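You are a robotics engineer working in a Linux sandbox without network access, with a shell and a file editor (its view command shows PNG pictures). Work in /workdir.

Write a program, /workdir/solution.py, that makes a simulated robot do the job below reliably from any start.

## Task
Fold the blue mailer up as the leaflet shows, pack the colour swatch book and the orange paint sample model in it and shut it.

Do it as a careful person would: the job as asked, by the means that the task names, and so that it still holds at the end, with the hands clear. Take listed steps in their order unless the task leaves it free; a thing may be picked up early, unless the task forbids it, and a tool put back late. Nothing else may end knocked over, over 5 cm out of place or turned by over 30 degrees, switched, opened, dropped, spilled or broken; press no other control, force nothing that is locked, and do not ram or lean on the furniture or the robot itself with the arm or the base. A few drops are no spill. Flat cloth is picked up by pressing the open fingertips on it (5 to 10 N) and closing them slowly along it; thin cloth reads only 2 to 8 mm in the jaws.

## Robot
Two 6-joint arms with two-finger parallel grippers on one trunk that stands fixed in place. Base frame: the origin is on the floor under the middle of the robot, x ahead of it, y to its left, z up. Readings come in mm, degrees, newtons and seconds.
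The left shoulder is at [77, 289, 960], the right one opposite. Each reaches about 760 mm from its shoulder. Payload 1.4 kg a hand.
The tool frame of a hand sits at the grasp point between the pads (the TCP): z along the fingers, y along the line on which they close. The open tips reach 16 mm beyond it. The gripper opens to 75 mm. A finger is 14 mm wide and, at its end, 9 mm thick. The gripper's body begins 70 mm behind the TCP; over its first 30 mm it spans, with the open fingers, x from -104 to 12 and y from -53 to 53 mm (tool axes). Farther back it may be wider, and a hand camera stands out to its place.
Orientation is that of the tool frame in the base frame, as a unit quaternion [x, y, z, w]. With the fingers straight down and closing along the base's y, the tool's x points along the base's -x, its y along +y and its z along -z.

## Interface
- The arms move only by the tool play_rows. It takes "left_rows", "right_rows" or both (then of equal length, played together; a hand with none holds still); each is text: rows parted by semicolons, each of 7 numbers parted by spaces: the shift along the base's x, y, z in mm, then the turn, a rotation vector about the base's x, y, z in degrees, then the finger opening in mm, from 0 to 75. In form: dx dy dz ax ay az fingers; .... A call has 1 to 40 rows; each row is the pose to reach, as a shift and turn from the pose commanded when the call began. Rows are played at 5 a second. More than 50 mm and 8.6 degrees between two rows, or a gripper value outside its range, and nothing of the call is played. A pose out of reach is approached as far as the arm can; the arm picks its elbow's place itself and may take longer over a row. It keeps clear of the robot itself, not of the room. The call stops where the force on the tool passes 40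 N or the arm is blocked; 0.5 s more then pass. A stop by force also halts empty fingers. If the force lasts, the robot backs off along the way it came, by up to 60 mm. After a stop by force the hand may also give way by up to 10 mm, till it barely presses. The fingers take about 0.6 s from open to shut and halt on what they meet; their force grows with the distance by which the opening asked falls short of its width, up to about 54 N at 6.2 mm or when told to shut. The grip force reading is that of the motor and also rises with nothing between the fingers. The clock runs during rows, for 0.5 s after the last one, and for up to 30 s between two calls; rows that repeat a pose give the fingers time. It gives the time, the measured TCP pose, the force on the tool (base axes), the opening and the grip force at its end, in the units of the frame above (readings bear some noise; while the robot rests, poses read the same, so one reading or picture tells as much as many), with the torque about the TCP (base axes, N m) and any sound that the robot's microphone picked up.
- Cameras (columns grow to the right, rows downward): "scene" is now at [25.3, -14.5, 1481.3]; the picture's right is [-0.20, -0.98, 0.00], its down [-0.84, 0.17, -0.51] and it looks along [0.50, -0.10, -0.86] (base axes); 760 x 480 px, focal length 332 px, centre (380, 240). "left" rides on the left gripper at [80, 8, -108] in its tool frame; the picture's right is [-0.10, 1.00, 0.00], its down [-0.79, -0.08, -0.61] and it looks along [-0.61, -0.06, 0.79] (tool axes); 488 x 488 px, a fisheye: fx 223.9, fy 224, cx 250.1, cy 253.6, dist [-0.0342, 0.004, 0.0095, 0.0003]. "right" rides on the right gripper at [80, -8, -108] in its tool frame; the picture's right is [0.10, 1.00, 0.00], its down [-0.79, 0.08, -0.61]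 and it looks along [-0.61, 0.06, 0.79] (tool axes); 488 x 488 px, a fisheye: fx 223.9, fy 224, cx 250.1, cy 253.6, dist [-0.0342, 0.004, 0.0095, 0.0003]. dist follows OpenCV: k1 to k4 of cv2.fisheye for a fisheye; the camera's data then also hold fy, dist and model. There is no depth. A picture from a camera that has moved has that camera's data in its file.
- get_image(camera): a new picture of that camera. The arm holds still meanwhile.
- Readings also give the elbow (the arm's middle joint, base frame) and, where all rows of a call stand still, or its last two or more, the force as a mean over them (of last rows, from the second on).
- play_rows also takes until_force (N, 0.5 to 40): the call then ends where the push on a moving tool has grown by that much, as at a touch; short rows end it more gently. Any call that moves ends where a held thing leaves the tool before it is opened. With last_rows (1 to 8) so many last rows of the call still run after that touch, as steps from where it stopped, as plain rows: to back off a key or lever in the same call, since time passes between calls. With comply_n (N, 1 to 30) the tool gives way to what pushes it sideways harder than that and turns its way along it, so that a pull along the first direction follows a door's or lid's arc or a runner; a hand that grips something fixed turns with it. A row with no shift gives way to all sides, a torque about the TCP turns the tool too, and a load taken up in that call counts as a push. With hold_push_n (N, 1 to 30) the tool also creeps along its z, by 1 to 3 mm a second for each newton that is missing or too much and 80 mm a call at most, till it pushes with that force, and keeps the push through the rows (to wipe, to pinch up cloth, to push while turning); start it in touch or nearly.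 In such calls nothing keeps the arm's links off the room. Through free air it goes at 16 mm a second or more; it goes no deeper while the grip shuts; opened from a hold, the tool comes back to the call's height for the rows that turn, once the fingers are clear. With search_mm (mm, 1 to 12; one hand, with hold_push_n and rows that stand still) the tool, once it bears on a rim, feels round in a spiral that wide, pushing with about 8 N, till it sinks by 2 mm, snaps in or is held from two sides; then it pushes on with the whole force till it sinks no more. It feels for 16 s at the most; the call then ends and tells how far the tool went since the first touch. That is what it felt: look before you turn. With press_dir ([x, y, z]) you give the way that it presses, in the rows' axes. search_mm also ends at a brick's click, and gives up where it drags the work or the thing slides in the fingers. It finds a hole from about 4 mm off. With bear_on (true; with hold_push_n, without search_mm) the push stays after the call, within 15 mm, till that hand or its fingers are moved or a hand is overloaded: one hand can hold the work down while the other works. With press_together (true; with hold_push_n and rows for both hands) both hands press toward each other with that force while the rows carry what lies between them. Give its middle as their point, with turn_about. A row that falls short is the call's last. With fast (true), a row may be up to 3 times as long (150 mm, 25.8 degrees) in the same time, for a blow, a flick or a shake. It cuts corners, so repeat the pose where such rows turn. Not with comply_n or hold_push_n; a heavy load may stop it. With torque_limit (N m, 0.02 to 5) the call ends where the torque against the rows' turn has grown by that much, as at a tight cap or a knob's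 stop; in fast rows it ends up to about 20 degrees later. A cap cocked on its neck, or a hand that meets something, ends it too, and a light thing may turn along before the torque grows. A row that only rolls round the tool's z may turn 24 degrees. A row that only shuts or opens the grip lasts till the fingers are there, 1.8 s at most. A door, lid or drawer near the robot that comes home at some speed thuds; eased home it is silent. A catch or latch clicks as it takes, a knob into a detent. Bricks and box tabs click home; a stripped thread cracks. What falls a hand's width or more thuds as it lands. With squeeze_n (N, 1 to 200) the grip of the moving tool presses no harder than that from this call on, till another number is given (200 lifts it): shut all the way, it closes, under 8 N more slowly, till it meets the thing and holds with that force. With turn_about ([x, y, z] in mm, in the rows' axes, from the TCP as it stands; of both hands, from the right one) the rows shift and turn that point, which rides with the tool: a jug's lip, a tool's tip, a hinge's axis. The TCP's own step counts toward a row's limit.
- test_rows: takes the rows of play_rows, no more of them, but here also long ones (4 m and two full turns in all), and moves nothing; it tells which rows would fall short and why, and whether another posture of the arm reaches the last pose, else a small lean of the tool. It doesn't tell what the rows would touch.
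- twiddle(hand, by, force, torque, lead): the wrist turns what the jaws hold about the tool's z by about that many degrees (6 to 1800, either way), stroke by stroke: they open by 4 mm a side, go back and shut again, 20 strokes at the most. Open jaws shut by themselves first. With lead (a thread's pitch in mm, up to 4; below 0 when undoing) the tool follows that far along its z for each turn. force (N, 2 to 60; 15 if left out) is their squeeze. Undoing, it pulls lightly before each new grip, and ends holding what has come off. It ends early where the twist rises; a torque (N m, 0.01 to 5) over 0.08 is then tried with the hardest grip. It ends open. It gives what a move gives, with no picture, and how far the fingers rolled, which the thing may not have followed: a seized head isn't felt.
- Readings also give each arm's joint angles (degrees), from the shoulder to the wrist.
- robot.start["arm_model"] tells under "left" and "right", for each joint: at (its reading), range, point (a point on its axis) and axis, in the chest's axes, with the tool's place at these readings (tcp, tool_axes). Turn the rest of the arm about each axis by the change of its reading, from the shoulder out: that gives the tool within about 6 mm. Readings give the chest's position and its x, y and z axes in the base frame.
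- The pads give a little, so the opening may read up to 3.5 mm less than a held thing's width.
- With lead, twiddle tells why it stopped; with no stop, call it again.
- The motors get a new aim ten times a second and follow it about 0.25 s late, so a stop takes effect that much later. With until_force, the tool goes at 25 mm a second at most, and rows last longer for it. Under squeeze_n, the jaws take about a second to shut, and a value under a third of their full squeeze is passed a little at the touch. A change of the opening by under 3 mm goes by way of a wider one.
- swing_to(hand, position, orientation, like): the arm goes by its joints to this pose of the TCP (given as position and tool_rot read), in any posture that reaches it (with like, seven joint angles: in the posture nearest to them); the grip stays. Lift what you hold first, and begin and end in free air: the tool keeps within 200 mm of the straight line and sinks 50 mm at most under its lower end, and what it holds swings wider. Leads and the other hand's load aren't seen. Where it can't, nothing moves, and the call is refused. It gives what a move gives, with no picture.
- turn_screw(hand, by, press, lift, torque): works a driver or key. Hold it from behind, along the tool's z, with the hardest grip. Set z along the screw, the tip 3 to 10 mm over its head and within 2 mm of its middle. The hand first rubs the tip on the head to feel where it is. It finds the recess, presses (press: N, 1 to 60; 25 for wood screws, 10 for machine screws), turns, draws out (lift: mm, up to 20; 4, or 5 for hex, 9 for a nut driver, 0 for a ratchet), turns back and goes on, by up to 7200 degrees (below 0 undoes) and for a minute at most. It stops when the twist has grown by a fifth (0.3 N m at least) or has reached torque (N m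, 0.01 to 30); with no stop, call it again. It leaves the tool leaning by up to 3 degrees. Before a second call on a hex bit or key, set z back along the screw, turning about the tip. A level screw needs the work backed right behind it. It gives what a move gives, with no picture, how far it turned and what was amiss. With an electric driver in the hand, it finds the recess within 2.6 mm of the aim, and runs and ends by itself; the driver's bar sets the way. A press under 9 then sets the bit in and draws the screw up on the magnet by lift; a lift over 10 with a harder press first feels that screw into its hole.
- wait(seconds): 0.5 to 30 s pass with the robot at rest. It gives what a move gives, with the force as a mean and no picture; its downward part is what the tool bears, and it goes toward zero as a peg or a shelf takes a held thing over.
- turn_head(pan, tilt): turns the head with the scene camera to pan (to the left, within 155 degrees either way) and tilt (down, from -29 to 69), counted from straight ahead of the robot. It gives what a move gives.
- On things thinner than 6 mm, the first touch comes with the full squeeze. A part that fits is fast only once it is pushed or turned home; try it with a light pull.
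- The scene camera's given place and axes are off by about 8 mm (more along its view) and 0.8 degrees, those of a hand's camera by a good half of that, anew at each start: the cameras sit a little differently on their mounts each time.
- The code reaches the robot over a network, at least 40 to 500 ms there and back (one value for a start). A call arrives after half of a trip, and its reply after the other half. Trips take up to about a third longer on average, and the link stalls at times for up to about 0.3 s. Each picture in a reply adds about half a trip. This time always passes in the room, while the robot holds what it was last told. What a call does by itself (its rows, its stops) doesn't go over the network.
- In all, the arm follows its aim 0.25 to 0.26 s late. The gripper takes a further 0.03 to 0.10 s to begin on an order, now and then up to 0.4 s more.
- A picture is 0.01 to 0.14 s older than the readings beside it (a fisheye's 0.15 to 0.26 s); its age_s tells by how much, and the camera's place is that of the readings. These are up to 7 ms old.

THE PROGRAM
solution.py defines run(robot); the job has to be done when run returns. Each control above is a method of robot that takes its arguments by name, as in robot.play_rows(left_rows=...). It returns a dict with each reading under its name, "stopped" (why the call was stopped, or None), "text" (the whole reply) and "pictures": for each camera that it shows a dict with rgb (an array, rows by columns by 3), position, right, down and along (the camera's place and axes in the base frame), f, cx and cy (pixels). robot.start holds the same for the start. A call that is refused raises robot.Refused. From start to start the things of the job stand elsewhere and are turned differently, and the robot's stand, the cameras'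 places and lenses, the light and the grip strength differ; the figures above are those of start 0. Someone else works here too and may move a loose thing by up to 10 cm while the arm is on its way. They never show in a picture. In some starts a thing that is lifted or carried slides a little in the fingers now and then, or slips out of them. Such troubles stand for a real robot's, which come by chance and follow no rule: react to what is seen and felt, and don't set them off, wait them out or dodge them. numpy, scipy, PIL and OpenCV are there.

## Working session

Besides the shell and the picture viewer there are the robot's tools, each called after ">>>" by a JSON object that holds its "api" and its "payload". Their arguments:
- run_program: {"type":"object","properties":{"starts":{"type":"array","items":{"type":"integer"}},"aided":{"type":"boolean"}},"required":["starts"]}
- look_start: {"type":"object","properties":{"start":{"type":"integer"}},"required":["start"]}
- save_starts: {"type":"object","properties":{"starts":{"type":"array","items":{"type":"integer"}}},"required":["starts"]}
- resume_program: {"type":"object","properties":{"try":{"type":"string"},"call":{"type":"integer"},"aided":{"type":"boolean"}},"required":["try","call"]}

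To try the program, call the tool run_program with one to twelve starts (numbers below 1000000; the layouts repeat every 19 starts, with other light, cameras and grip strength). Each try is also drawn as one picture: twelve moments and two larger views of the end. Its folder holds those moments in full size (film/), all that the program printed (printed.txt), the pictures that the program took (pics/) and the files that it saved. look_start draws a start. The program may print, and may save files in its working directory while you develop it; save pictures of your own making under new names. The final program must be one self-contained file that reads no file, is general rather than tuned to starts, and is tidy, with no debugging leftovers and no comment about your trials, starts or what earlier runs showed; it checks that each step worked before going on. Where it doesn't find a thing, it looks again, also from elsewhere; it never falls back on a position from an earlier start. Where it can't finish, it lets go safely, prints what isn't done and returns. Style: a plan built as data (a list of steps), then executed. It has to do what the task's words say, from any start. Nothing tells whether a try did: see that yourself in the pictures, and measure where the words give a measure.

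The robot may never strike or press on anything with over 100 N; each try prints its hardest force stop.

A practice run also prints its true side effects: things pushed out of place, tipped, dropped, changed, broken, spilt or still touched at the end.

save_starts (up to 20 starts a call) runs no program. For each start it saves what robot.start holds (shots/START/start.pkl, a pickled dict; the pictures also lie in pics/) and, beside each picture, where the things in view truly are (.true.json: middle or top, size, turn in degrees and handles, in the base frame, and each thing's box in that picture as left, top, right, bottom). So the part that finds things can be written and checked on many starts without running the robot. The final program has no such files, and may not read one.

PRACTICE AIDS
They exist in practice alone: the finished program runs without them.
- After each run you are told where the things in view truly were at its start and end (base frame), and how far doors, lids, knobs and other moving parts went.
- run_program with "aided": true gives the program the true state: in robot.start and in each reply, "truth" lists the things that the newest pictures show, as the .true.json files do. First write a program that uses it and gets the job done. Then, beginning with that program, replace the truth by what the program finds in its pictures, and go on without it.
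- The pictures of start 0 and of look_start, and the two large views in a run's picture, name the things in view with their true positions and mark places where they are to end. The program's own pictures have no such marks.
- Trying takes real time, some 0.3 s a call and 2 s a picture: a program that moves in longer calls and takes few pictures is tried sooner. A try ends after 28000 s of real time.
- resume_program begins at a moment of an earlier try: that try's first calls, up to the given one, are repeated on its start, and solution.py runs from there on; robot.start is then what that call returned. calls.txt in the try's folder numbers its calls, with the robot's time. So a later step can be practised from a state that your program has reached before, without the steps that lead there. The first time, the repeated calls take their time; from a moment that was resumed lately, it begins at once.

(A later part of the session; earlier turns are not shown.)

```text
truly, at the start (base frame, mm): blue mailer middle [411.0, 312.0, 741.0], turned -73.0 degrees; colour swatch book middle [502.0, -52.0, 752.0], turned -116.0 degrees; blue mailer inside top [415.0, 313.0, 743.0], turned -73.0 degrees; orange paint sample model middle [433.0, -22.0, 753.0], turned -111.0 degrees; blue mailer front wall middle [333.0, 287.0, 741.0], turned to 0.0 degrees (shut 90.0, open 0.0); blue mailer right front ear middle [366.0, 185.0, 741.0], turned to -0.0 degrees (shut 90.0, open 0.0); blue mailer left front ear middle [302.0, 390.0, 741.0], turned to -0.0 degrees (shut 90.0, open 0.0); blue mailer right outer wall middle [446.0, 198.0, 741.0], turned to -0.0 degrees (shut 90.0, open 0.0); blue mailer right wall top middle [456.0, 166.0, 741.0], turned to -0.0 degrees (shut 90.0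, open 0.0); blue mailer left outer wall middle [376.0, 425.0, 741.0], turned to -0.0 degrees (shut 90.0, open 0.0); blue mailer right inner wall middle [466.0, 134.0, 741.0], turned to -0.0 degrees (shut 90.0, open 0.0); blue mailer back wall middle [489.0, 336.0, 741.0], turned to -0.0 degrees (shut 90.0, open 0.0); blue mailer right back ear middle [520.0, 233.0, 741.0], turned to 0.0 degrees (shut 90.0, open 0.0); blue mailer left wall top middle [366.0, 458.0, 741.0], turned to -0.0 degrees (shut 90.0, open 0.0); blue mailer left back ear middle [456.0, 438.0, 741.0], turned to 0.0 degrees (shut 90.0, open 0.0); blue mailer left inner wall middle [356.0, 489.0, 741.0], turned to -0.0 degrees (shut 90.0, open 0.0)
truly, at the end (base frame, mm): blue mailer middle [418.0, 167.0, 741.0], turned -26.0 degrees; blue mailer inside top [420.0, 171.0, 743.0], turned -26.0 degrees; orange paint sample model middle [412.0, 164.0, 768.0], turned -22.0 degrees; blue mailer left lid wing middle [347.0, 198.0, 816.0], turned to 88.1 degrees (shut 90.0, open 0.0); blue mailer left wall top middle [341.0, 204.0, 803.0], turned to 82.8 degrees (shut 90.0, open 0.0); blue mailer left outer wall middle [338.0, 205.0, 772.0], turned to 89.6 degrees (shut 90.0, open 0.0); blue mailer left inner wall middle [345.0, 202.0, 774.0], turned to 96.5 degrees (shut 90.0, open 0.0); blue mailer left front ear middle [327.0, 175.0, 773.0], turned to 89.4 degrees (shut 90.0, open 0.0); blue mailer lid middle [423.0, 177.0, 833.0], turned to 50.6 degrees (shut 90.0, open 0.0); blue mailer back wall middle [440.0, 213.0, 772.0], turned to 91.2 degrees (shut 90.0, open 0.0); blue mailer tuck flap middle [397.0, 123.0, 847.0], turned to 77.7 degrees (shut 90.0, open 0.0); blue mailer front wall middle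 [394.0, 117.0, 771.0], turned to 82.9 degrees (shut 90.0, open 0.0); blue mailer right lid wing middle [486.0, 131.0, 816.0], turned to 88.7 degrees (shut 90.0, open 0.0); blue mailer right wall top middle [495.0, 130.0, 803.0], turned to 80.9 degrees (shut 90.0, open 0.0); blue mailer right inner wall middle [491.0, 132.0, 774.0], turned to 98.4 degrees (shut 90.0, open 0.0); blue mailer right outer wall middle [498.0, 129.0, 772.0], turned to 89.6 degrees (shut 90.0, open 0.0)
truly, parts that move: blue mailer front wall turns from 90 (shut) to 0 (open) degrees: 0 at the start, 0 to 148 on the way, 82.9 at the end; blue mailer right front ear turns from 90 (shut) to 0 (open) degrees: -0 at the start, -27.5 to 148.3 on the way, 89.4 at the end; blue mailer left front ear turns from 90 (shut) to 0 (open) degrees: -0 at the start, -27.5 to 147.7 on the way, 89.4 at the end; blue mailer right outer wall turns from 90 (shut) to 0 (open) degrees: -0 at the start, -0 to 90.4 on the way, 89.6 at the end; blue mailer right wall top turns from 90 (shut) to 0 (open) degrees: -0 at the start, -0.1 to 97.9 on the way, 80.9 at the end; blue mailer left outer wall turns from 90 (shut) to 0 (open) degrees: -0 at the start, -0 to 90.5 on the way, 89.6 at the end; blue mailer right inner wall turns from 90 (shut) to 0 (open) degrees: -0 at the start, -0 to 110.5 on the way, 98.4 at the end; blue mailer back wall turns from 90 (shut) to 0 (open) degrees: -0 at the start, -0.1 to 140.4 on the way, 91.2 at the end

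start 103: the program ran to its end; ended at 1122 s after 585 calls; force stops 1, the hardest at 40 N; side effects: none; picture: runs/041_start103/film.png
truly, at the start (base frame, mm): blue mailer middle [421.0, 259.0, 741.0], turned -178.0 degrees; colour swatch book middle [315.0, -107.0, 752.0], turned 8.0 degrees; blue mailer inside top [421.0, 255.0, 743.0], turned -178.0 degrees; orange paint sample model middle [328.0, -182.0, 753.0], turned 13.0 degrees; blue mailer right outer wall middle [302.0, 255.0, 741.0], turned to -0.0 degrees (shut 90.0, open 0.0); blue mailer right back ear middle [316.0, 175.0, 741.0], turned to 0.0 degrees (shut 90.0, open 0.0); blue mailer right wall top middle [268.0, 254.0, 741.0], turned to -0.0 degrees (shut 90.0, open 0.0); blue mailer back wall middle [423.0, 176.0, 741.0], turned to -0.0 degrees (shut 90.0, open 0.0); white sample tray middle [321.0, -143.0, 745.0], turned 10.0 degrees; blue mailer right front ear middle [310.0, 336.0, 741.0], turned to -0.0 degrees (shut 90.0, open 0.0); blue mailer front wall middle [418.0, 340.0, 741.0], turned to 0.0 degrees (shut 90.0, open 0.0); blue mailer right inner wall middle [235.0, 253.0, 741.0], turned to -0.0 degrees (shut 90.0, open 0.0); blue mailer right lid wing middle [327.0, 93.0, 741.0], turned to 0.0 degrees (shut 90.0, open 0.0); blue mailer lid middle [426.0, 96.0, 741.0], turned to -0.0 degrees (shut 90.0, open 0.0); blue mailer tuck flap middle [428.0, 20.0, 741.0], turned to -0.0 degrees (shut 90.0, open 0.0); blue mailer left outer wall middle [539.0, 262.0, 741.0], turned to -0.0 degrees (shut 90.0, open 0.0)
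truly, at the end (base frame, mm): blue mailer middle [439.0, 104.0, 741.0], turned -50.0 degrees; blue mailer inside top [442.0, 107.0, 743.0], turned -50.0 degrees; orange paint sample model middle [435.0, 111.0, 768.0], turned -54.0 degrees; blue mailer left lid wing middle [391.0, 165.0, 828.0], turned to 87.5 degrees (shut 90.0, open 0.0); blue mailer left wall top middle [385.0, 169.0, 803.0], turned to 81.3 degrees (shut 90.0, open 0.0); blue mailer left outer wall middle [382.0, 172.0, 772.0], turned to 89.6 degrees (shut 90.0, open 0.0); blue mailer left inner wall middle [387.0, 166.0, 774.0], turned to 97.9 degrees (shut 90.0, open 0.0); blue mailer left front ear middle [360.0, 149.0, 773.0], turned to 89.4 degrees (shut 90.0, open 0.0); white sample tray middle [319.0, -156.0, 745.0], turned 10.0 degrees; blue mailer lid middle [454.0, 116.0, 842.0], turned to 36.8 degrees (shut 90.0, open 0.0); blue mailer tuck flap middle [412.0, 81.0, 868.0], turned to 79.9 degrees (shut 90.0, open 0.0); blue mailer back wall middle [478.0, 137.0, 772.0], turned to 91.3 degrees (shut 90.0, open 0.0); blue mailer front wall middle [398.0, 69.0, 772.0], turned to 84.2 degrees (shut 90.0, open 0.0); blue mailer right lid wing middle [491.0, 45.0, 828.0], turned to 87.3 degrees (shut 90.0, open 0.0); blue mailer right wall top middle [494.0, 39.0, 802.0], turned to 92.5 degrees (shut 90.0, open 0.0)
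truly, parts that move: blue mailer right outer wall turns from 90 (shut) to 0 (open) degrees: -0 at the start, -0.1 to 90.5 on the way, 89.5 at the end; blue mailer right back ear turns from 90 (shut) to 0 (open) degrees: 0 at the start, -8.1 to 152.4 on the way, 89.4 at the end; blue mailer right wall top turns from 90 (shut) to 0 (open) degrees: -0 at the start, -0 to 96.4 on the way, 92.5 at the end; blue mailer back wall turns from 90 (shut) to 0 (open) degrees: -0 at the start, -0.1 to 140.1 on the way, 91.3 at the end; blue mailer right front ear turns from 90 (shut) to 0 (open) degrees: -0 at the start, -27.8 to 140.8 on the way, 89.4 at the end; blue mailer front wall turns from 90 (shut) to 0 (open) degrees: 0 at the start, 0 to 148.4 on the way, 84.2 at the end; blue mailer right inner wall turns from 90 (shut) to 0 (open) degrees: -0 at the start, -0 to 108.2 on the way, 86.8 at the end; blue mailer right lid wing turns from 90 (shut) to 0 (open) degrees: 0 at the start, -0.2 to 145 on the way, 87.3 at the end

start 104: the program ran to its end; ended at 1161 s after 602 calls; force stops 0; side effects: none; picture: runs/041_start104/film.png
truly, at the start (base frame, mm): blue mailer middle [462.0, 254.0, 741.0], turned -53.0 degrees; colour swatch book middle [508.0, -80.0, 752.0], turned 168.0 degrees; blue mailer inside top [465.0, 257.0, 743.0], turned -53.0 degrees; orange paint sample model middle [521.0, -5.0, 753.0], turned 173.0 degrees; blue mailer left front ear middle [333.0, 292.0, 741.0], turned to -0.0 degrees (shut 90.0, open 0.0); blue mailer left outer wall middle [390.0, 349.0, 741.0], turned to -0.0 degrees (shut 90.0, open 0.0); blue mailer left wall top middle [370.0, 376.0, 741.0], turned to -0.0 degrees (shut 90.0, open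 0.0); blue mailer front wall middle [397.0, 205.0, 741.0], turned to 0.0 degrees (shut 90.0, open 0.0); blue mailer left inner wall middle [350.0, 403.0, 741.0], turned to -0.0 degrees (shut 90.0, open 0.0); blue mailer left back ear middle [461.0, 389.0, 741.0], turned to 0.0 degrees (shut 90.0, open 0.0); blue mailer back wall middle [527.0, 304.0, 741.0], turned to -0.0 degrees (shut 90.0, open 0.0); blue mailer right front ear middle [462.0, 120.0, 741.0], turned to -0.0 degrees (shut 90.0, open 0.0); blue mailer right outer wall middle [534.0, 159.0, 741.0], turned to -0.0 degrees (shut 90.0, open 0.0); blue mailer left lid wing middle [532.0, 431.0, 741.0], turned to 0.0 degrees (shut 90.0, open 0.0); blue mailer lid middle [592.0, 352.0, 741.0], turned to -0.0 degrees (shut 90.0, open 0.0); blue mailer right back ear middle [591.0, 217.0, 741.0], turned to 0.0 degrees (shut 90.0, open 0.0)
truly, at the end (base frame, mm): blue mailer middle [367.0, 95.0, 741.0], turned -141.0 degrees; blue mailer inside top [369.0, 92.0, 743.0], turned -141.0 degrees; orange paint sample model middle [367.0, 98.0, 768.0], turned 41.0 degrees; blue mailer front wall middle [333.0, 137.0, 772.0], turned to 84.6 degrees (shut 90.0, open 0.0); blue mailer left wall top middle [433.0, 148.0, 803.0], turned to 85.9 degrees (shut 90.0, open 0.0); blue mailer tuck flap middle [375.0, 84.0, 904.0], turned to 77.1 degrees (shut 90.0, open 0.0); blue mailer left lid wing middle [443.0, 124.0, 849.0], turned to 87.3 degrees (shut 90.0, open 0.0); blue mailer left outer wall middle [436.0, 150.0, 772.0], turned to 89.5 degrees (shut 90.0, open 0.0); blue mailer left inner wall middle [430.0, 146.0, 773.0], turned to 93.4 degrees (shut 90.0, open 0.0); blue mailer lid middle [396.0, 58.0, 852.0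], turned to 9.1 degrees (shut 90.0, open 0.0); blue mailer right wall top middle [300.0, 41.0, 803.0], turned to 81.2 degrees (shut 90.0, open 0.0); blue mailer right lid wing middle [322.0, 27.0, 849.0], turned to 87.1 degrees (shut 90.0, open 0.0); blue mailer right inner wall middle [303.0, 44.0, 774.0], turned to 98.0 degrees (shut 90.0, open 0.0); blue mailer right outer wall middle [298.0, 39.0, 772.0], turned to 89.6 degrees (shut 90.0, open 0.0); blue mailer back wall middle [400.0, 54.0, 772.0], turned to 88.3 degrees (shut 90.0, open 0.0)
truly, parts that move: blue mailer left front ear turns from 90 (shut) to 0 (open) degrees: -0 at the start, -24.4 to 146.9 on the way, 89.4 at the end; blue mailer left outer wall turns from 90 (shut) to 0 (open) degrees: -0 at the start, -0 to 90.4 on the way, 89.5 at the end; blue mailer left wall top turns from 90 (shut) to 0 (open) degrees: -0 at the start, -0.1 to 98.1 on the way, 85.9 at the end; blue mailer front wall turns from 90 (shut) to 0 (open) degrees: 0 at the start, 0 to 147 on the way, 84.6 at the end; blue mailer left inner wall turns from 90 (shut) to 0 (open) degrees: -0 at the start, -0 to 110.8 on the way, 93.4 at the end; blue mailer left back ear turns from 90 (shut) to 0 (open) degrees: 0 at the start, -1.1 to 145.6 on the way, 89.4 at the end; blue mailer back wall turns from 90 (shut) to 0 (open) degrees: -0 at the start, -0.1 to 139.6 on the way, 88.3 at the end; blue mailer right front ear turns from 90 (shut) to 0 (open) degrees: -0 at the start, -24.4 to 147.5 on the way, 89.4 at the end

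start 106: the program ran to its end; ended at 1057 s after 516 calls; force stops 0; side effects: none; picture: runs/041_start106/film.png
truly, at the start (base frame, mm): blue mailer middle [512.0, 85.0, 741.0], turned 43.0 degrees; colour swatch book middle [416.0, -222.0, 752.0], turned 142.0 degrees; blue mailer inside top [509.0, 88.0, 743.0], turned 43.0 degrees; orange paint sample model middle [460.0, -160.0, 753.0], turned 147.0 degrees; blue mailer left inner wall middle [375.0, -40.0, 741.0], turned to -0.0 degrees (shut 90.0, open 0.0); blue mailer left wall top middle [399.0, -18.0, 741.0], turned to -0.0 degrees (shut 90.0, open 0.0); white sample tray middle [437.0, -192.0, 745.0], turned 144.0 degrees; blue mailer left outer wall middle [424.0, 5.0, 741.0], turned to -0.0 degrees (shut 90.0, open 0.0); blue mailer left front ear middle [487.0, -47.0, 741.0], turned to -0.0 degrees (shut 90.0, open 0.0); blue mailer left back ear middle [378.0, 72.0, 741.0], turned to 0.0 degrees (shut 90.0, open 0.0); blue mailer tuck flap middle [350.0, 261.0, 741.0], turned to -0.0 degrees (shut 90.0, open 0.0); blue mailer left lid wing middle [329.0, 138.0, 741.0], turned to 0.0 degrees (shut 90.0, open 0.0); blue mailer right lid wing middle [475.0, 272.0, 741.0], turned to 0.0 degrees (shut 90.0, open 0.0); blue mailer front wall middle [567.0, 25.0, 741.0], turned to 0.0 degrees (shut 90.0, open 0.0); blue mailer lid middle [402.0, 205.0, 741.0], turned to -0.0 degrees (shut 90.0, open 0.0); blue mailer back wall middle [456.0, 146.0, 741.0], turned to -0.0 degrees (shut 90.0, open 0.0)
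truly, at the end (base frame, mm): blue mailer middle [407.0, 83.0, 741.0], turned -38.0 degrees; blue mailer inside top [410.0, 87.0, 743.0], turned -38.0 degrees; blue mailer left wall top middle [340.0, 136.0, 803.0], turned to 81.0 degrees (shut 90.0, open 0.0); blue mailer left outer wall middle [338.0, 138.0, 772.0], turned to 89.6 degrees (shut 90.0, open 0.0); blue mailer left inner wall middle [343.0, 134.0, 774.0], turned to 98.2 degrees (shut 90.0, open 0.0); blue mailer left lid wing middle [347.0, 132.0, 778.0], turned to 89.0 degrees (shut 90.0, open 0.0); white sample tray middle [429.0, -200.0, 745.0], turned 151.0 degrees; blue mailer left front ear middle [321.0, 111.0, 773.0], turned to 89.4 degrees (shut 90.0, open 0.0); blue mailer back wall middle [439.0, 123.0, 772.0], turned to 91.3 degrees (shut 90.0, open 0.0); blue mailer lid middle [407.0, 84.0, 800.0], turned to 91.4 degrees (shut 90.0, open 0.0); blue mailer tuck flap middle [377.0, 45.0, 771.0], turned to 88.1 degrees (shut 90.0, open 0.0); blue mailer front wall middle [374.0, 41.0, 772.0], turned to 84.7 degrees (shut 90.0, open 0.0); blue mailer right wall top middle [474.0, 31.0, 803.0], turned to 89.7 degrees (shut 90.0, open 0.0); blue mailer right lid wing middle [469.0, 36.0, 778.0], turned to 89.0 degrees (shut 90.0, open 0.0)
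truly, parts that move: blue mailer left inner wall turns from 90 (shut) to 0 (open) degrees: -0 at the start, -0 to 110.6 on the way, 98.2 at the end; blue mailer left wall top turns from 90 (shut) to 0 (open) degrees: -0 at the start, -0 to 98.3 on the way, 81 at the end; blue mailer left outer wall turns from 90 (shut) to 0 (open) degrees: -0 at the start, -0 to 90.4 on the way, 89.6 at the end; blue mailer left front ear turns from 90 (shut) to 0 (open) degrees: -0 at the start, -25.4 to 146.4 on the way, 89.4 at the end; blue mailer left back ear turns from 90 (shut) to 0 (open) degrees: 0 at the start, -1.1 to 145.3 on the way, 89.5 at the end; blue mailer tuck flap turns from 90 (shut) to 0 (open) degrees: -0 at the start, -2 to 132.4 on the way, 88.1 at the end; blue mailer left lid wing turns from 90 (shut) to 0 (open) degrees: 0 at the start, 0 to 145.9 on the way, 89 at the end; blue mailer right lid wing turns from 90 (shut) to 0 (open) degrees: 0 at the start, -0.1 to 145.5 on the way, 89 at the end

start 107: the program ran to its end; ended at 1044 s after 522 calls; force stops 0; side effects: none; picture: runs/041_start107/film.png
truly, at the start (base frame, mm): blue mailer middle [490.0, 245.0, 741.0], turned -73.0 degrees; colour swatch book middle [487.0, -173.0, 752.0], turned 144.0 degrees; blue mailer inside top [494.0, 246.0, 743.0], turned -73.0 degrees; orange paint sample model middle [530.0, -110.0, 753.0], turned 149.0 degrees; blue mailer left inner wall middle [436.0, 423.0, 741.0], turned to -0.0 degrees (shut 90.0, open 0.0); blue mailer left front ear middle [381.0, 324.0, 741.0], turned to -0.0 degrees (shut 90.0, open 0.0); blue mailer left wall top middle [445.0, 391.0, 741.0], turned to -0.0 degrees (shut 90.0, open 0.0);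 blue mailer left outer wall middle [455.0, 359.0, 741.0], turned to -0.0 degrees (shut 90.0, open 0.0); white sample tray middle [507.0, -143.0, 745.0], turned 146.0 degrees; blue mailer front wall middle [412.0, 221.0, 741.0], turned to 0.0 degrees (shut 90.0, open 0.0); blue mailer left back ear middle [536.0, 371.0, 741.0], turned to 0.0 degrees (shut 90.0, open 0.0)
truly, at the end (base frame, mm): blue mailer middle [448.0, 68.0, 741.0], turned -49.0 degrees; blue mailer inside top [451.0, 71.0, 743.0], turned -49.0 degrees; orange paint sample model middle [444.0, 67.0, 768.0], turned -52.0 degrees; blue mailer left wall top middle [392.0, 133.0, 803.0], turned to 83.2 degrees (shut 90.0, open 0.0); blue mailer left outer wall middle [390.0, 136.0, 772.0], turned to 89.6 degrees (shut 90.0, open 0.0); blue mailer left inner wall middle [395.0, 130.0, 774.0], turned to 96.1 degrees (shut 90.0, open 0.0); blue mailer left lid wing middle [398.0, 128.0, 778.0], turned to 89.0 degrees (shut 90.0, open 0.0); blue mailer left front ear middle [368.0, 112.0, 773.0], turned to 89.4 degrees (shut 90.0, open 0.0); white sample tray middle [510.0, -142.0, 745.0], turned 146.0 degrees; blue mailer lid middle [448.0, 69.0, 800.0], turned to 91.4 degrees (shut 90.0, open 0.0); blue mailer back wall middle [486.0, 102.0, 772.0], turned to 91.3 degrees (shut 90.0, open 0.0); blue mailer tuck flap middle [410.0, 37.0, 771.0], turned to 88.0 degrees (shut 90.0, open 0.0); blue mailer front wall middle [406.0, 33.0, 771.0], turned to 83.2 degrees (shut 90.0, open 0.0)
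truly, parts that move: blue mailer left inner wall turns from 90 (shut) to 0 (open) degrees: -0 at the start, -0.1 to 109.9 on the way, 96.1 at the end; blue mailer left front ear turns from 90 (shut) to 0 (open) degrees: -0 at the start, -24.2 to 142.9 on the way, 89.4 at the end; blue mailer left wall top turns from 90 (shut) to 0 (open) degrees: -0 at the start, -0.1 to 99.1 on the way, 83.2 at the end; blue mailer left outer wall turns from 90 (shut) to 0 (open) degrees: -0 at the start, -0 to 90.4 on the way, 89.6 at the end; blue mailer front wall turns from 90 (shut) to 0 (open) degrees: 0 at the start, 0 to 146.9 on the way, 83.2 at the end; blue mailer left back ear turns from 90 (shut) to 0 (open) degrees: 0 at the start, -1.1 to 141.3 on the way, 89.5 at the end; blue mailer back wall turns from 90 (shut) to 0 (open) degrees: -0 at the start, -0.3 to 139.7 on the way, 91.3 at the end; blue mailer right front ear turns from 90 (shut) to 0 (open) degrees: -0 at the start, -24.2 to 138.6 on the way, 89.4 at the end

start 108: the program ran to its end; ended at 1007 s after 555 calls; force stops 0; side effects: none; picture: runs/041_start108/film.png
truly, at the start (base frame, mm): blue mailer middle [310.0, 294.0, 741.0], turned -123.0 degrees; colour swatch book middle [466.0, -165.0, 752.0], turned -146.0 degrees; blue mailer inside top [314.0, 291.0, 743.0], turned -123.0 degrees; orange paint sample model middle [422.0, -103.0, 753.0], turned -141.0 degrees; blue mailer back wall middle [379.0, 249.0, 741.0], turned to -0.0 degrees (shut 90.0, open 0.0); blue mailer front wall middle [242.0, 338.0, 741.0], turned to 0.0 degrees (shut 90.0, open 0.0); blue mailer left outer wall middle [375.0, 393.0, 741.0], turned to -0.0 degrees (shut 90.0, open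 0.0); blue mailer left back ear middle [437.0, 340.0, 741.0], turned to 0.0 degrees (shut 90.0, open 0.0); blue mailer left front ear middle [302.0, 428.0, 741.0], turned to -0.0 degrees (shut 90.0, open 0.0); blue mailer left wall top middle [394.0, 422.0, 741.0], turned to -0.0 degrees (shut 90.0, open 0.0); blue mailer right outer wall middle [245.0, 194.0, 741.0], turned to -0.0 degrees (shut 90.0, open 0.0); blue mailer right back ear middle [319.0, 159.0, 741.0], turned to 0.0 degrees (shut 90.0, open 0.0); blue mailer lid middle [446.0, 205.0, 741.0], turned to -0.0 degrees (shut 90.0, open 0.0); blue mailer right front ear middle [184.0, 248.0, 741.0], turned to -0.0 degrees (shut 90.0, open 0.0); blue mailer left inner wall middle [412.0, 449.0, 741.0], turned to -0.0 degrees (shut 90.0, open 0.0); blue mailer left lid wing middle [501.0, 288.0, 741.0], turned to 0.0 degrees (shut 90.0, open 0.0)
truly, at the end (base frame, mm): blue mailer middle [393.0, 125.0, 741.0], turned -36.0 degrees; colour swatch book middle [392.0, 128.0, 751.0], turned -34.0 degrees; blue mailer inside top [395.0, 129.0, 743.0], turned -36.0 degrees; blue mailer left wall top middle [323.0, 175.0, 803.0], turned to 86.2 degrees (shut 90.0, open 0.0); blue mailer left outer wall middle [321.0, 177.0, 772.0], turned to 89.5 degrees (shut 90.0, open 0.0); blue mailer left lid wing middle [331.0, 172.0, 778.0], turned to 89.0 degrees (shut 90.0, open 0.0); blue mailer left inner wall middle [327.0, 173.0, 773.0], turned to 93.1 degrees (shut 90.0, open 0.0); blue mailer left front ear middle [305.0, 149.0, 773.0], turned to 89.4 degrees (shut 90.0, open 0.0); blue mailer back wall middle [422.0, 167.0, 772.0], turned to 91.3 degrees (shut 90.0, open 0.0); blue mailer lid middle [393.0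, 126.0, 800.0], turned to 91.4 degrees (shut 90.0, open 0.0); white sample tray middle [428.0, -153.0, 745.0], turned -135.0 degrees; blue mailer tuck flap middle [364.0, 86.0, 771.0], turned to 88.1 degrees (shut 90.0, open 0.0); blue mailer front wall middle [361.0, 81.0, 772.0], turned to 84.6 degrees (shut 90.0, open 0.0); blue mailer right wall top middle [462.0, 76.0, 802.0], turned to 90.9 degrees (shut 90.0, open 0.0); blue mailer right lid wing middle [456.0, 81.0, 778.0], turned to 89.0 degrees (shut 90.0, open 0.0); blue mailer right inner wall middle [459.0, 78.0, 773.0], turned to 88.4 degrees (shut 90.0, open 0.0)
truly, parts that move: blue mailer back wall turns from 90 (shut) to 0 (open) degrees: -0 at the start, -0.1 to 139.4 on the way, 91.3 at the end; blue mailer front wall turns from 90 (shut) to 0 (open) degrees: 0 at the start, -0.2 to 147.8 on the way, 84.6 at the end; blue mailer left outer wall turns from 90 (shut) to 0 (open) degrees: -0 at the start, -0 to 90.4 on the way, 89.5 at the end; blue mailer left back ear turns from 90 (shut) to 0 (open) degrees: 0 at the start, -1.2 to 143.8 on the way, 89.5 at the end; blue mailer left front ear turns from 90 (shut) to 0 (open) degrees: -0 at the start, -26.9 to 144.9 on the way, 89.4 at the end; blue mailer left wall top turns from 90 (shut) to 0 (open) degrees: -0 at the start, -0 to 98.1 on the way, 86.2 at the end; blue mailer right outer wall turns from 90 (shut) to 0 (open) degrees: -0 at the start, -0.1 to 90.5 on the way, 89.5 at the end; blue mailer right back ear turns from 90 (shut) to 0 (open) degrees: 0 at the start, -6.7 to 148.9 on the way, 89.4 at the end

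start 109: the program ran to its end; ended at 1144 s after 556 calls; force stops 0; side effects: sample box left dust is still touched; picture: runs/041_start109/film.png
truly, at the start (base frame, mm): blue mailer middle [427.0, 276.0, 741.0], turned -70.0 degrees; colour swatch book middle [502.0, -77.0, 752.0], turned -67.0 degrees; blue mailer inside top [431.0, 277.0, 743.0], turned -70.0 degrees; orange paint sample model middle [434.0, -110.0, 753.0], turned -62.0 degrees; blue mailer front wall middle [350.0, 248.0, 741.0], turned to 0.0 degrees (shut 90.0, open 0.0); blue mailer right front ear middle [388.0, 147.0, 741.0], turned to -0.0 degrees (shut 90.0, open 0.0); blue mailer left front ear middle [315.0, 349.0, 741.0], turned to -0.0 degrees (shut 90.0, open 0.0); blue mailer right outer wall middle [468.0, 164.0, 741.0], turned to -0.0 degrees (shut 90.0, open 0.0); blue mailer left outer wall middle [387.0, 388.0, 741.0], turned to -0.0 degrees (shut 90.0, open 0.0); blue mailer right wall top middle [479.0, 132.0, 741.0], turned to -0.0 degrees (shut 90.0, open 0.0); blue mailer left wall top middle [375.0, 420.0, 741.0], turned to -0.0 degrees (shut 90.0, open 0.0); blue mailer back wall middle [504.0, 304.0, 741.0], turned to -0.0 degrees (shut 90.0, open 0.0); blue mailer right inner wall middle [491.0, 101.0, 741.0], turned to -0.0 degrees (shut 90.0, open 0.0); blue mailer left inner wall middle [364.0, 451.0, 741.0], turned to -0.0 degrees (shut 90.0, open 0.0); blue mailer right back ear middle [540.0, 203.0, 741.0], turned to 0.0 degrees (shut 90.0, open 0.0); blue mailer left back ear middle [466.0, 405.0, 741.0], turned to 0.0 degrees (shut 90.0, open 0.0)
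truly, at the end (base frame, mm): blue mailer middle [284.0, 376.0, 741.0], turned 26.0 degrees; blue mailer right outer wall middle [352.0, 414.0, 793.0], turned to 89.6 degrees (shut 90.0, open 0.0); blue mailer front wall middle [298.0, 326.0, 776.0], turned to 82.6 degrees (shut 90.0, open 0.0); white sample tray middle [493.0, -91.0, 745.0], turned -65.0 degrees
truly, parts that move: blue mailer front wall turns from 90 (shut) to 0 (open) degrees: 0 at the start, 0 to 147.2 on the way, 82.6 at the end; blue mailer right front ear turns from 90 (shut) to 0 (open) degrees: -0 at the start, -25 to 139 on the way, 89.4 at the end; blue mailer left front ear turns from 90 (shut) to 0 (open) degrees: -0 at the start, -25 to 146.4 on the way, 89.5 at the end; blue mailer right outer wall turns from 90 (shut) to 0 (open) degrees: -0 at the start, -0.5 to 90.5 on the way, 89.6 at the end; blue mailer left outer wall turns from 90 (shut) to 0 (open) degrees: -0 at the start, -0 to 90.4 on the way, 89.6 at the end; blue mailer right wall top turns from 90 (shut) to 0 (open) degrees: -0 at the start, -0.1 to 98 on the way, 81.1 at the end; blue mailer left wall top turns from 90 (shut) to 0 (open) degrees: -0 at the start, -0.1 to 98.7 on the way, 82.3 at the end; blue mailer back wall turns from 90 (shut) to 0 (open) degrees: -0 at the start, -1 to 139.7 on the way, 88.7 at the end
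/workdir/eye.py:209: RuntimeWarning: divide by zero encountered in divide
  fall /= np.maximum(blue[:, 2:-10], blue[:, 10:-2]) + .04
/workdir/eye.py:210: RuntimeWarning: invalid value encountered in multiply
  fall = np.where(edges.plain[:, None], fall * ~dark[:, 12:], 2.5 * abs(fall) * (card[:, 12:] & card[:, 8:-4]))
/workdir/eye.py:211: RuntimeWarning: invalid value encountered in multiply
  fall *= card[:, :-12] & card[:, 2:-10]
  r = _umath_linalg.det(a, signature=signature)

start 110: the program ran to its end; ended at 853 s after 341 calls; force stops 0; side effects: none; picture: runs/041_start110/film.png
truly, at the start (base frame, mm): blue mailer middle [366.0, 271.0, 741.0], turned -47.0 degrees; colour swatch book middle [269.0, -11.0, 752.0], turned 104.0 degrees; blue mailer inside top [369.0, 274.0, 743.0], turned -47.0 degrees; orange paint sample model middle [342.0, 11.0, 753.0], turned 109.0 degrees; white sample tray middle [304.0, -1.0, 745.0], turned 106.0 degrees; blue mailer left outer wall middle [285.0, 358.0, 741.0], turned to -0.0 degrees (shut 90.0, open 0.0); blue mailer left wall top middle [262.0, 383.0, 741.0], turned to -0.0 degrees (shut 90.0, open 0.0); blue mailer left front ear middle [234.0, 295.0, 741.0], turned to -0.0 degrees (shut 90.0, open 0.0); blue mailer left inner wall middle [240.0, 407.0, 741.0], turned to -0.0 degrees (shut 90.0, open 0.0); blue mailer left back ear middle [352.0, 404.0, 741.0], turned to 0.0 degrees (shut 90.0, open 0.0); blue mailer front wall middle [306.0, 215.0, 741.0], turned to 0.0 degrees (shut 90.0, open 0.0); blue mailer back wall middle [426.0, 327.0, 741.0], turned to -0.0 degrees (shut 90.0, open 0.0); blue mailer right front ear middle [380.0, 137.0, 741.0], turned to -0.0 degrees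 (shut 90.0, open 0.0); blue mailer left lid wing middle [418.0, 454.0, 741.0], turned to 0.0 degrees (shut 90.0, open 0.0); blue mailer lid middle [485.0, 381.0, 741.0], turned to -0.0 degrees (shut 90.0, open 0.0); blue mailer right wall top middle [470.0, 158.0, 741.0], turned to -0.0 degrees (shut 90.0, open 0.0)
truly, at the end (base frame, mm): blue mailer middle [494.0, 1.0, 741.0], turned -96.0 degrees; colour swatch book middle [267.0, -18.0, 752.0], turned 98.0 degrees; blue mailer inside top [498.0, 1.0, 743.0], turned -96.0 degrees; orange paint sample model middle [342.0, -4.0, 753.0], turned 103.0 degrees; blue mailer right inner wall middle [475.0, -184.0, 743.0], turned to 0.5 degrees (shut 90.0, open 0.0); blue mailer right front ear middle [423.0, -99.0, 770.0], turned to -11.9 degrees (shut 90.0, open 0.0); blue mailer right wall top middle [478.0, -151.0, 742.0], turned to 0.5 degrees (shut 90.0, open 0.0); blue mailer right outer wall middle [482.0, -117.0, 742.0], turned to 0.5 degrees (shut 90.0, open 0.0); blue mailer left wall top middle [507.0, 127.0, 793.0], turned to 22.6 degrees (shut 90.0, open 0.0); blue mailer right lid wing middle [554.0, -105.0, 850.0], turned to -0.1 degrees (shut 90.0, open 0.0); blue mailer left inner wall middle [505.0, 104.0, 813.0], turned to 71.2 degrees (shut 90.0, open 0.0); blue mailer left front ear middle [470.0, 92.0, 773.0], turned to 83.8 degrees (shut 90.0, open 0.0); blue mailer right back ear middle [543.0, -112.0, 769.0], turned to -0.8 degrees (shut 90.0, open 0.0); blue mailer left outer wall middle [505.0, 108.0, 766.0], turned to 52.0 degrees (shut 90.0, open 0.0); white sample tray middle [302.0, -12.0, 745.0], turned 100.0 degrees; blue mailer left lid wing middle [567.0, 92.0, 850.0], turned to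 19.7 degrees (shut 90.0, open 0.0)
truly, parts that move: blue mailer left outer wall turns from 90 (shut) to 0 (open) degrees: -0 at the start, -0 to 92.8 on the way, 52 at the end; blue mailer left wall top turns from 90 (shut) to 0 (open) degrees: -0 at the start, -5.2 to 84.2 on the way, 22.6 at the end; blue mailer left front ear turns from 90 (shut) to 0 (open) degrees: -0 at the start, -27.3 to 141.9 on the way, 83.8 at the end; blue mailer left inner wall turns from 90 (shut) to 0 (open) degrees: -0 at the start, -1.1 to 127.2 on the way, 71.2 at the end; blue mailer left back ear turns from 90 (shut) to 0 (open) degrees: 0 at the start, -1.1 to 151.9 on the way, 88.3 at the end; blue mailer front wall turns from 90 (shut) to 0 (open) degrees: 0 at the start, 0 to 147.9 on the way, 82.3 at the end; blue mailer back wall turns from 90 (shut) to 0 (open) degrees: -0 at the start, -0.1 to 139.5 on the way, 73.1 at the end; blue mailer right front ear turns from 90 (shut) to 0 (open) degrees: -0 at the start, -27.3 to 0.1 on the way, -11.9 at the end

start 111: the program ran to its end; ended at 1101 s after 490 calls; force stops 0; side effects: none; picture: runs/041_start111/film.png
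truly, at the start (base frame, mm): blue mailer middle [379.0, 108.0, 741.0], turned -80.0 degrees; colour swatch book middle [533.0, -203.0, 752.0], turned 93.0 degrees; blue mailer inside top [383.0, 108.0, 743.0], turned -80.0 degrees; orange paint sample model middle [609.0, -196.0, 753.0], turned 98.0 degrees; blue mailer front wall middle [299.0, 93.0, 741.0], turned to 0.0 degrees (shut 90.0, open 0.0); blue mailer right front ear middle [319.0, -12.0, 741.0], turned to -0.0 degrees (shut 90.0, open 0.0); blue mailer left front ear middle [281.0, 199.0, 741.0], turned to -0.0 degrees (shut 90.0, open 0.0); blue mailer right outer wall middle [400.0, -10.0, 741.0], turned to -0.0 degrees (shut 90.0, open 0.0); blue mailer left outer wall middle [358.0, 225.0, 741.0], turned to -0.0 degrees (shut 90.0, open 0.0); blue mailer right wall top middle [406.0, -43.0, 741.0], turned to -0.0 degrees (shut 90.0, open 0.0); blue mailer left wall top middle [353.0, 258.0, 741.0], turned to -0.0 degrees (shut 90.0, open 0.0); blue mailer back wall middle [460.0, 122.0, 741.0], turned to -0.0 degrees (shut 90.0, open 0.0); blue mailer right inner wall middle [412.0, -75.0, 741.0], turned to -0.0 degrees (shut 90.0, open 0.0); blue mailer left inner wall middle [347.0, 290.0, 741.0], turned to -0.0 degrees (shut 90.0, open 0.0); blue mailer right back ear middle [477.0, 16.0, 741.0], turned to 0.0 degrees (shut 90.0, open 0.0); blue mailer left back ear middle [440.0, 227.0, 741.0], turned to 0.0 degrees (shut 90.0, open 0.0)
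truly, at the end (base frame, mm): blue mailer middle [396.0, 81.0, 741.0], turned -128.0 degrees; colour swatch book middle [533.0, -203.0, 752.0], turned 93.0 degrees; blue mailer inside top [399.0, 79.0, 743.0], turned -128.0 degrees; orange paint sample model middle [609.0, -196.0, 753.0], turned 98.0 degrees; blue mailer left wall top middle [449.0, 148.0, 803.0], turned to 81.8 degrees (shut 90.0, open 0.0); blue mailer front wall middle [354.0, 114.0, 772.0], turned to 85.1 degrees (shut 90.0, open 0.0); blue mailer left outer wall middle [451.0, 151.0, 772.0], turned to 89.6 degrees (shut 90.0, open 0.0); blue mailer left inner wall middle [446.0, 145.0, 774.0], turned to 97.5 degrees (shut 90.0, open 0.0); blue mailer left lid wing middle [502.0, 125.0, 852.0], turned to 0.4 degrees (shut 90.0, open 0.0); blue mailer tuck flap middle [443.0, 45.0, 929.0], turned to 0.4 degrees (shut 90.0, open 0.0); blue mailer right lid wing middle [380.0, -32.0, 852.0], turned to -0.0 degrees (shut 90.0, open 0.0); blue mailer lid middle [441.0, 46.0, 852.0], turned to 1.4 degrees (shut 90.0, open 0.0); blue mailer right wall top middle [344.0, 14.0, 803.0], turned to 81.6 degrees (shut 90.0, open 0.0); white sample tray middle [569.0, -199.0, 745.0], turned 95.0 degrees; blue mailer right inner wall middle [346.0, 17.0, 774.0], turned to 97.6 degrees (shut 90.0, open 0.0); blue mailer back wall middle [438.0, 48.0, 772.0], turned to 86.7 degrees (shut 90.0, open 0.0)
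truly, parts that move: blue mailer front wall turns from 90 (shut) to 0 (open) degrees: 0 at the start, -0.2 to 144.4 on the way, 85.1 at the end; blue mailer right front ear turns from 90 (shut) to 0 (open) degrees: -0 at the start, -17.4 to 137.7 on the way, 89.4 at the end; blue mailer left front ear turns from 90 (shut) to 0 (open) degrees: -0 at the start, -17.4 to 143.8 on the way, 89.4 at the end; blue mailer right outer wall turns from 90 (shut) to 0 (open) degrees: -0 at the start, -0 to 90.5 on the way, 89.6 at the end; blue mailer left outer wall turns from 90 (shut) to 0 (open) degrees: -0 at the start, -0.1 to 90.7 on the way, 89.6 at the end; blue mailer right wall top turns from 90 (shut) to 0 (open) degrees: -0 at the start, -0.1 to 98.7 on the way, 81.6 at the end; blue mailer left wall top turns from 90 (shut) to 0 (open) degrees: -0 at the start, -0 to 98.2 on the way, 81.8 at the end; blue mailer back wall turns from 90 (shut) to 0 (open) degrees: -0 at the start, -0.4 to 140 on the way, 86.7 at the end
```

```bash
cd /workdir; mkdir -p old/041; cp geo.py eye.py act.py ways.py job.py plan.py dev.py old/041/; ./tb 041 | cut -c1-420; set -f; ./lg 041 95,98 '== flap' | grep -v -E '^marks|  fold|BEFORE' | cut -c1-120 | awk '/^#/{c=0} c++<30'
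```

```text
# 103: 42 STOP stopped in row 1 (left hand): force on tool passed its limit at 40 ;paint sample: right hand has lost what it held;5 lid: left LOST;GAVE UP lid;
# 104: paint sample: left arm fell short in row 20 (row 20: arm would meet robot's body; short ;paint sample: left arm fell short in row 21 (row 21: arm would meet robot's body; short ;lid: right LOST;4 lid: left arm has no way there;GAVE UP lid;
# 106: 
# 107: right back ear: right LOST;
# 108: lid: left LOST;
# 109: lid: left LOST;2 lid: mailer is not to be found;FAILED LinAlgError('SVD did not converge') ['whole:117', 'carry_out:46', 'recover:79', 'recover:131';
# 110: left inner wall: left LOST;left inner wall: right LOST;3 left inner wall: left LOST;GAVE UP left inner wall;
# 111: 5 swatch book: a pose is out of right arm's reach;GAVE UP swatch book;
# 95: 3 swatch book: right LOST;490 STOP stopped in row 5 (right hand): arm was blocked (forearm on something ou;swatch book: stopped in row 5 (right hand): arm was blocked (forearm on something outside); ;lid: left LOST;4 lid: right LOST;GAVE UP lid;
# 96: 28 STOP stopped in row 15 (left hand): arm was blocked (hand on something outsi;41 STOP stopped in row 15 (left hand): arm was blocked; commanded pose is n;
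# 97: 2 swatch book: right LOST;2 lid: right LOST;
# 98: lid: left LOST;
# 041_start95
647 == flap err[12 0 y-1] | 
650 look right 0.90 [1 -1 -2] F~101/85
655 backstop r[1 -56 4] F[1 -6 13] op0 err[13 5 y-1] | 
657 look left 0.78 [0 -5 0] F~101/85
659 fold 55 l[0 60 183] F[2 1 2] op52 err[14 3 y0] | fl=58
660 fold 68 l[1 56 178] F[2 1 2] op57 err[14 3 y0] | fl=63
661 fold 81 l[1 51 170] F[1 1 3] op54 err[14 3 y0] | lid=3 fl=74
662 fold 94 l[0 46 164] F[1 0 3] op48 err[14 3 y0] | fl=83
663 fold 107 l[0 43 159] F[1 0 5] op41 err[14 3 y0] | fl=93
664 fold 120 l[0 43 146] F[-1 -1 5] op35 err[14 3 y0] | fl=117
665 look left 0.66 [1 3 -1]
665 looked l[1 46 144] F[-1 -1 5] op35 err[13 4 y-1] | 
666 arc 14 l[3 28 129] F[4 1 3] op41 err[13 5 y-1] | lid=8 fl=126
667 arc 22 l[3 19 125] F[3 2 2] op44 err[13 4 y0] | B=91 lid=12
668 arc 29 l[3 10 121] F[-1 2 3] op45 err[13 4 y0] | lid=19 fl=120
669 arc 36 l[3 -1 112] F[2 2 3] op42 err[13 4 y0] | lid=32
670 backstop r[1 -56 3] F[0 -5 14] op0 err[13 4 y0] | 
TROUBLE ['shut:692', 'tuck:669', 'break_lid:663']
lid: the left camera does not find the mailer where it should be
679 look scene 0.80 [0] F~99/85 lid~28/17 fl~125/73
679 AFTER err[13 -2 y-1] | F=85 B=91 lid=17 fl=73 lfe=89 lbe=89 lo=90 lt=86 li=93 lw=86 rfe=89 rbe=89 ro=90 rt=82 ri=97 
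680 look scene 0.83 [0] F~101/85 fl~126/73 rw~74/90
TROUBLE ['shut:692', 'tuck:669', 'break_lid:651']
lid: the right camera does not find the mailer where it should be
688 look scene 0.85 [0] F~101/85 fl~126/73 rw~73/90
688 AFTER err[12 -2 y-1] | F=85 B=91 lid=17 fl=73 lfe=89 lbe=89 lo=90 lt=86 li=93 lw=86 rfe=89 rbe=89 ro=90 rt=82 ri=97 
689 look scene 0.85 [0] F~101/85 fl~126/73 rw~73/90
TROUBLE ['shut:692', 'tuck:669', 'break_lid:651']
lid: the right camera does not find the mailer where it should be
# 041_start98
480 == flap err[-4 -4 y0] | 
488 backstop r[1 -56 4] F[0 -4 13] op0 err[-4 2 y1] | 
492 fold 53 l[-1 62 184] F[0 0 3] op51 err[-4 0 y1] | fl=52
493 fold 66 l[0 56 179] F[1 1 2] op56 err[-4 0 y1] | fl=60
494 fold 80 l[0 52 171] F[1 1 3] op53 err[-4 0 y1] | fl=71
495 fold 93 l[0 46 164] F[1 1 4] op49 err[-4 0 y1] | lid=4 fl=82
496 fold 107 l[0 44 157] F[-1 -1 4] op41 err[-4 0 y1] | fl=96
497 fold 120 l[-1 45 146] F[-1 0 4] op35 err[-4 0 y1] | fl=117
498 looked l[0 42 146] F[-1 0 4] op35 err[-4 -2 y1] | 
499 arc 10 l[3 30 131] F[1 2 4] op36 err[-4 -2 y1] | lid=8 fl=130
500 arc 18 l[3 18 128] F[-2 0 0] op39 err[-3 -2 y1] | B=91 fl=127
501 arc 27 l[4 11 121] F[1 3 4] op45 err[-3 -2 y1] | lid=13
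503 arc 36 l[4 4 114] F[2 2 5] op42 err[-3 -2 y0] | lid=20 fl=129
504 backstop r[1 -58 7] F[0 -1 1] op0 err[-3 -2 y0] | 
508 look left 0.63 [-2 5 1]
508 looked l[3 8 115] F[1 2 4] op42 err[-6 -2 y0] | 
509 arc 30 l[2 0 116] F[-3 0 4] op42 err[-7 -10 y0] | fl=126
510 arc 38 l[2 -6 112] F[0 1 3] op42 err[-7 -10 y0] | lid=28
511 arc 45 l[2 -12 103] F[1 0 5] op42 err[-7 -10 y0] | lid=37
513 arc 53 l[1 -14 95] F[1 -1 4] op42 err[-7 -10 y0] | lid=45
514 arc 60 l[1 -19 86] F[0 -1 4] op42 err[-7 -10 y0] | lid=53
515 arc 68 l[1 -18 77] F[2 -1 5] op47 err[-7 -9 y0] | lid=59
516 look left 0.65 [2 5 -1]
516 looked l[3 -13 76] F[2 -1 5] op47 err[-4 -4 y0] | fl=131
517 turned l[4 -22 89] F[-2 1 6] op45 err[-5 -8 y1] | fl=122
518 opened l[2 -46 86] F[2 2 3] op75 err[-6 -21 y6] | fl=78
519 down 82 l[1 -54 79] F[0 1 2] op75 err[-7 -26 y8] | lid=72
520 down 90 l[1 -56 74] F[-1 1 7] op75 err[-7 -26 y8] | lid=78 fl=62
522 shut l[1 -56 71] F[0 0 10] op75 err[-7 -26 y8] | lid=82 fl=47
```

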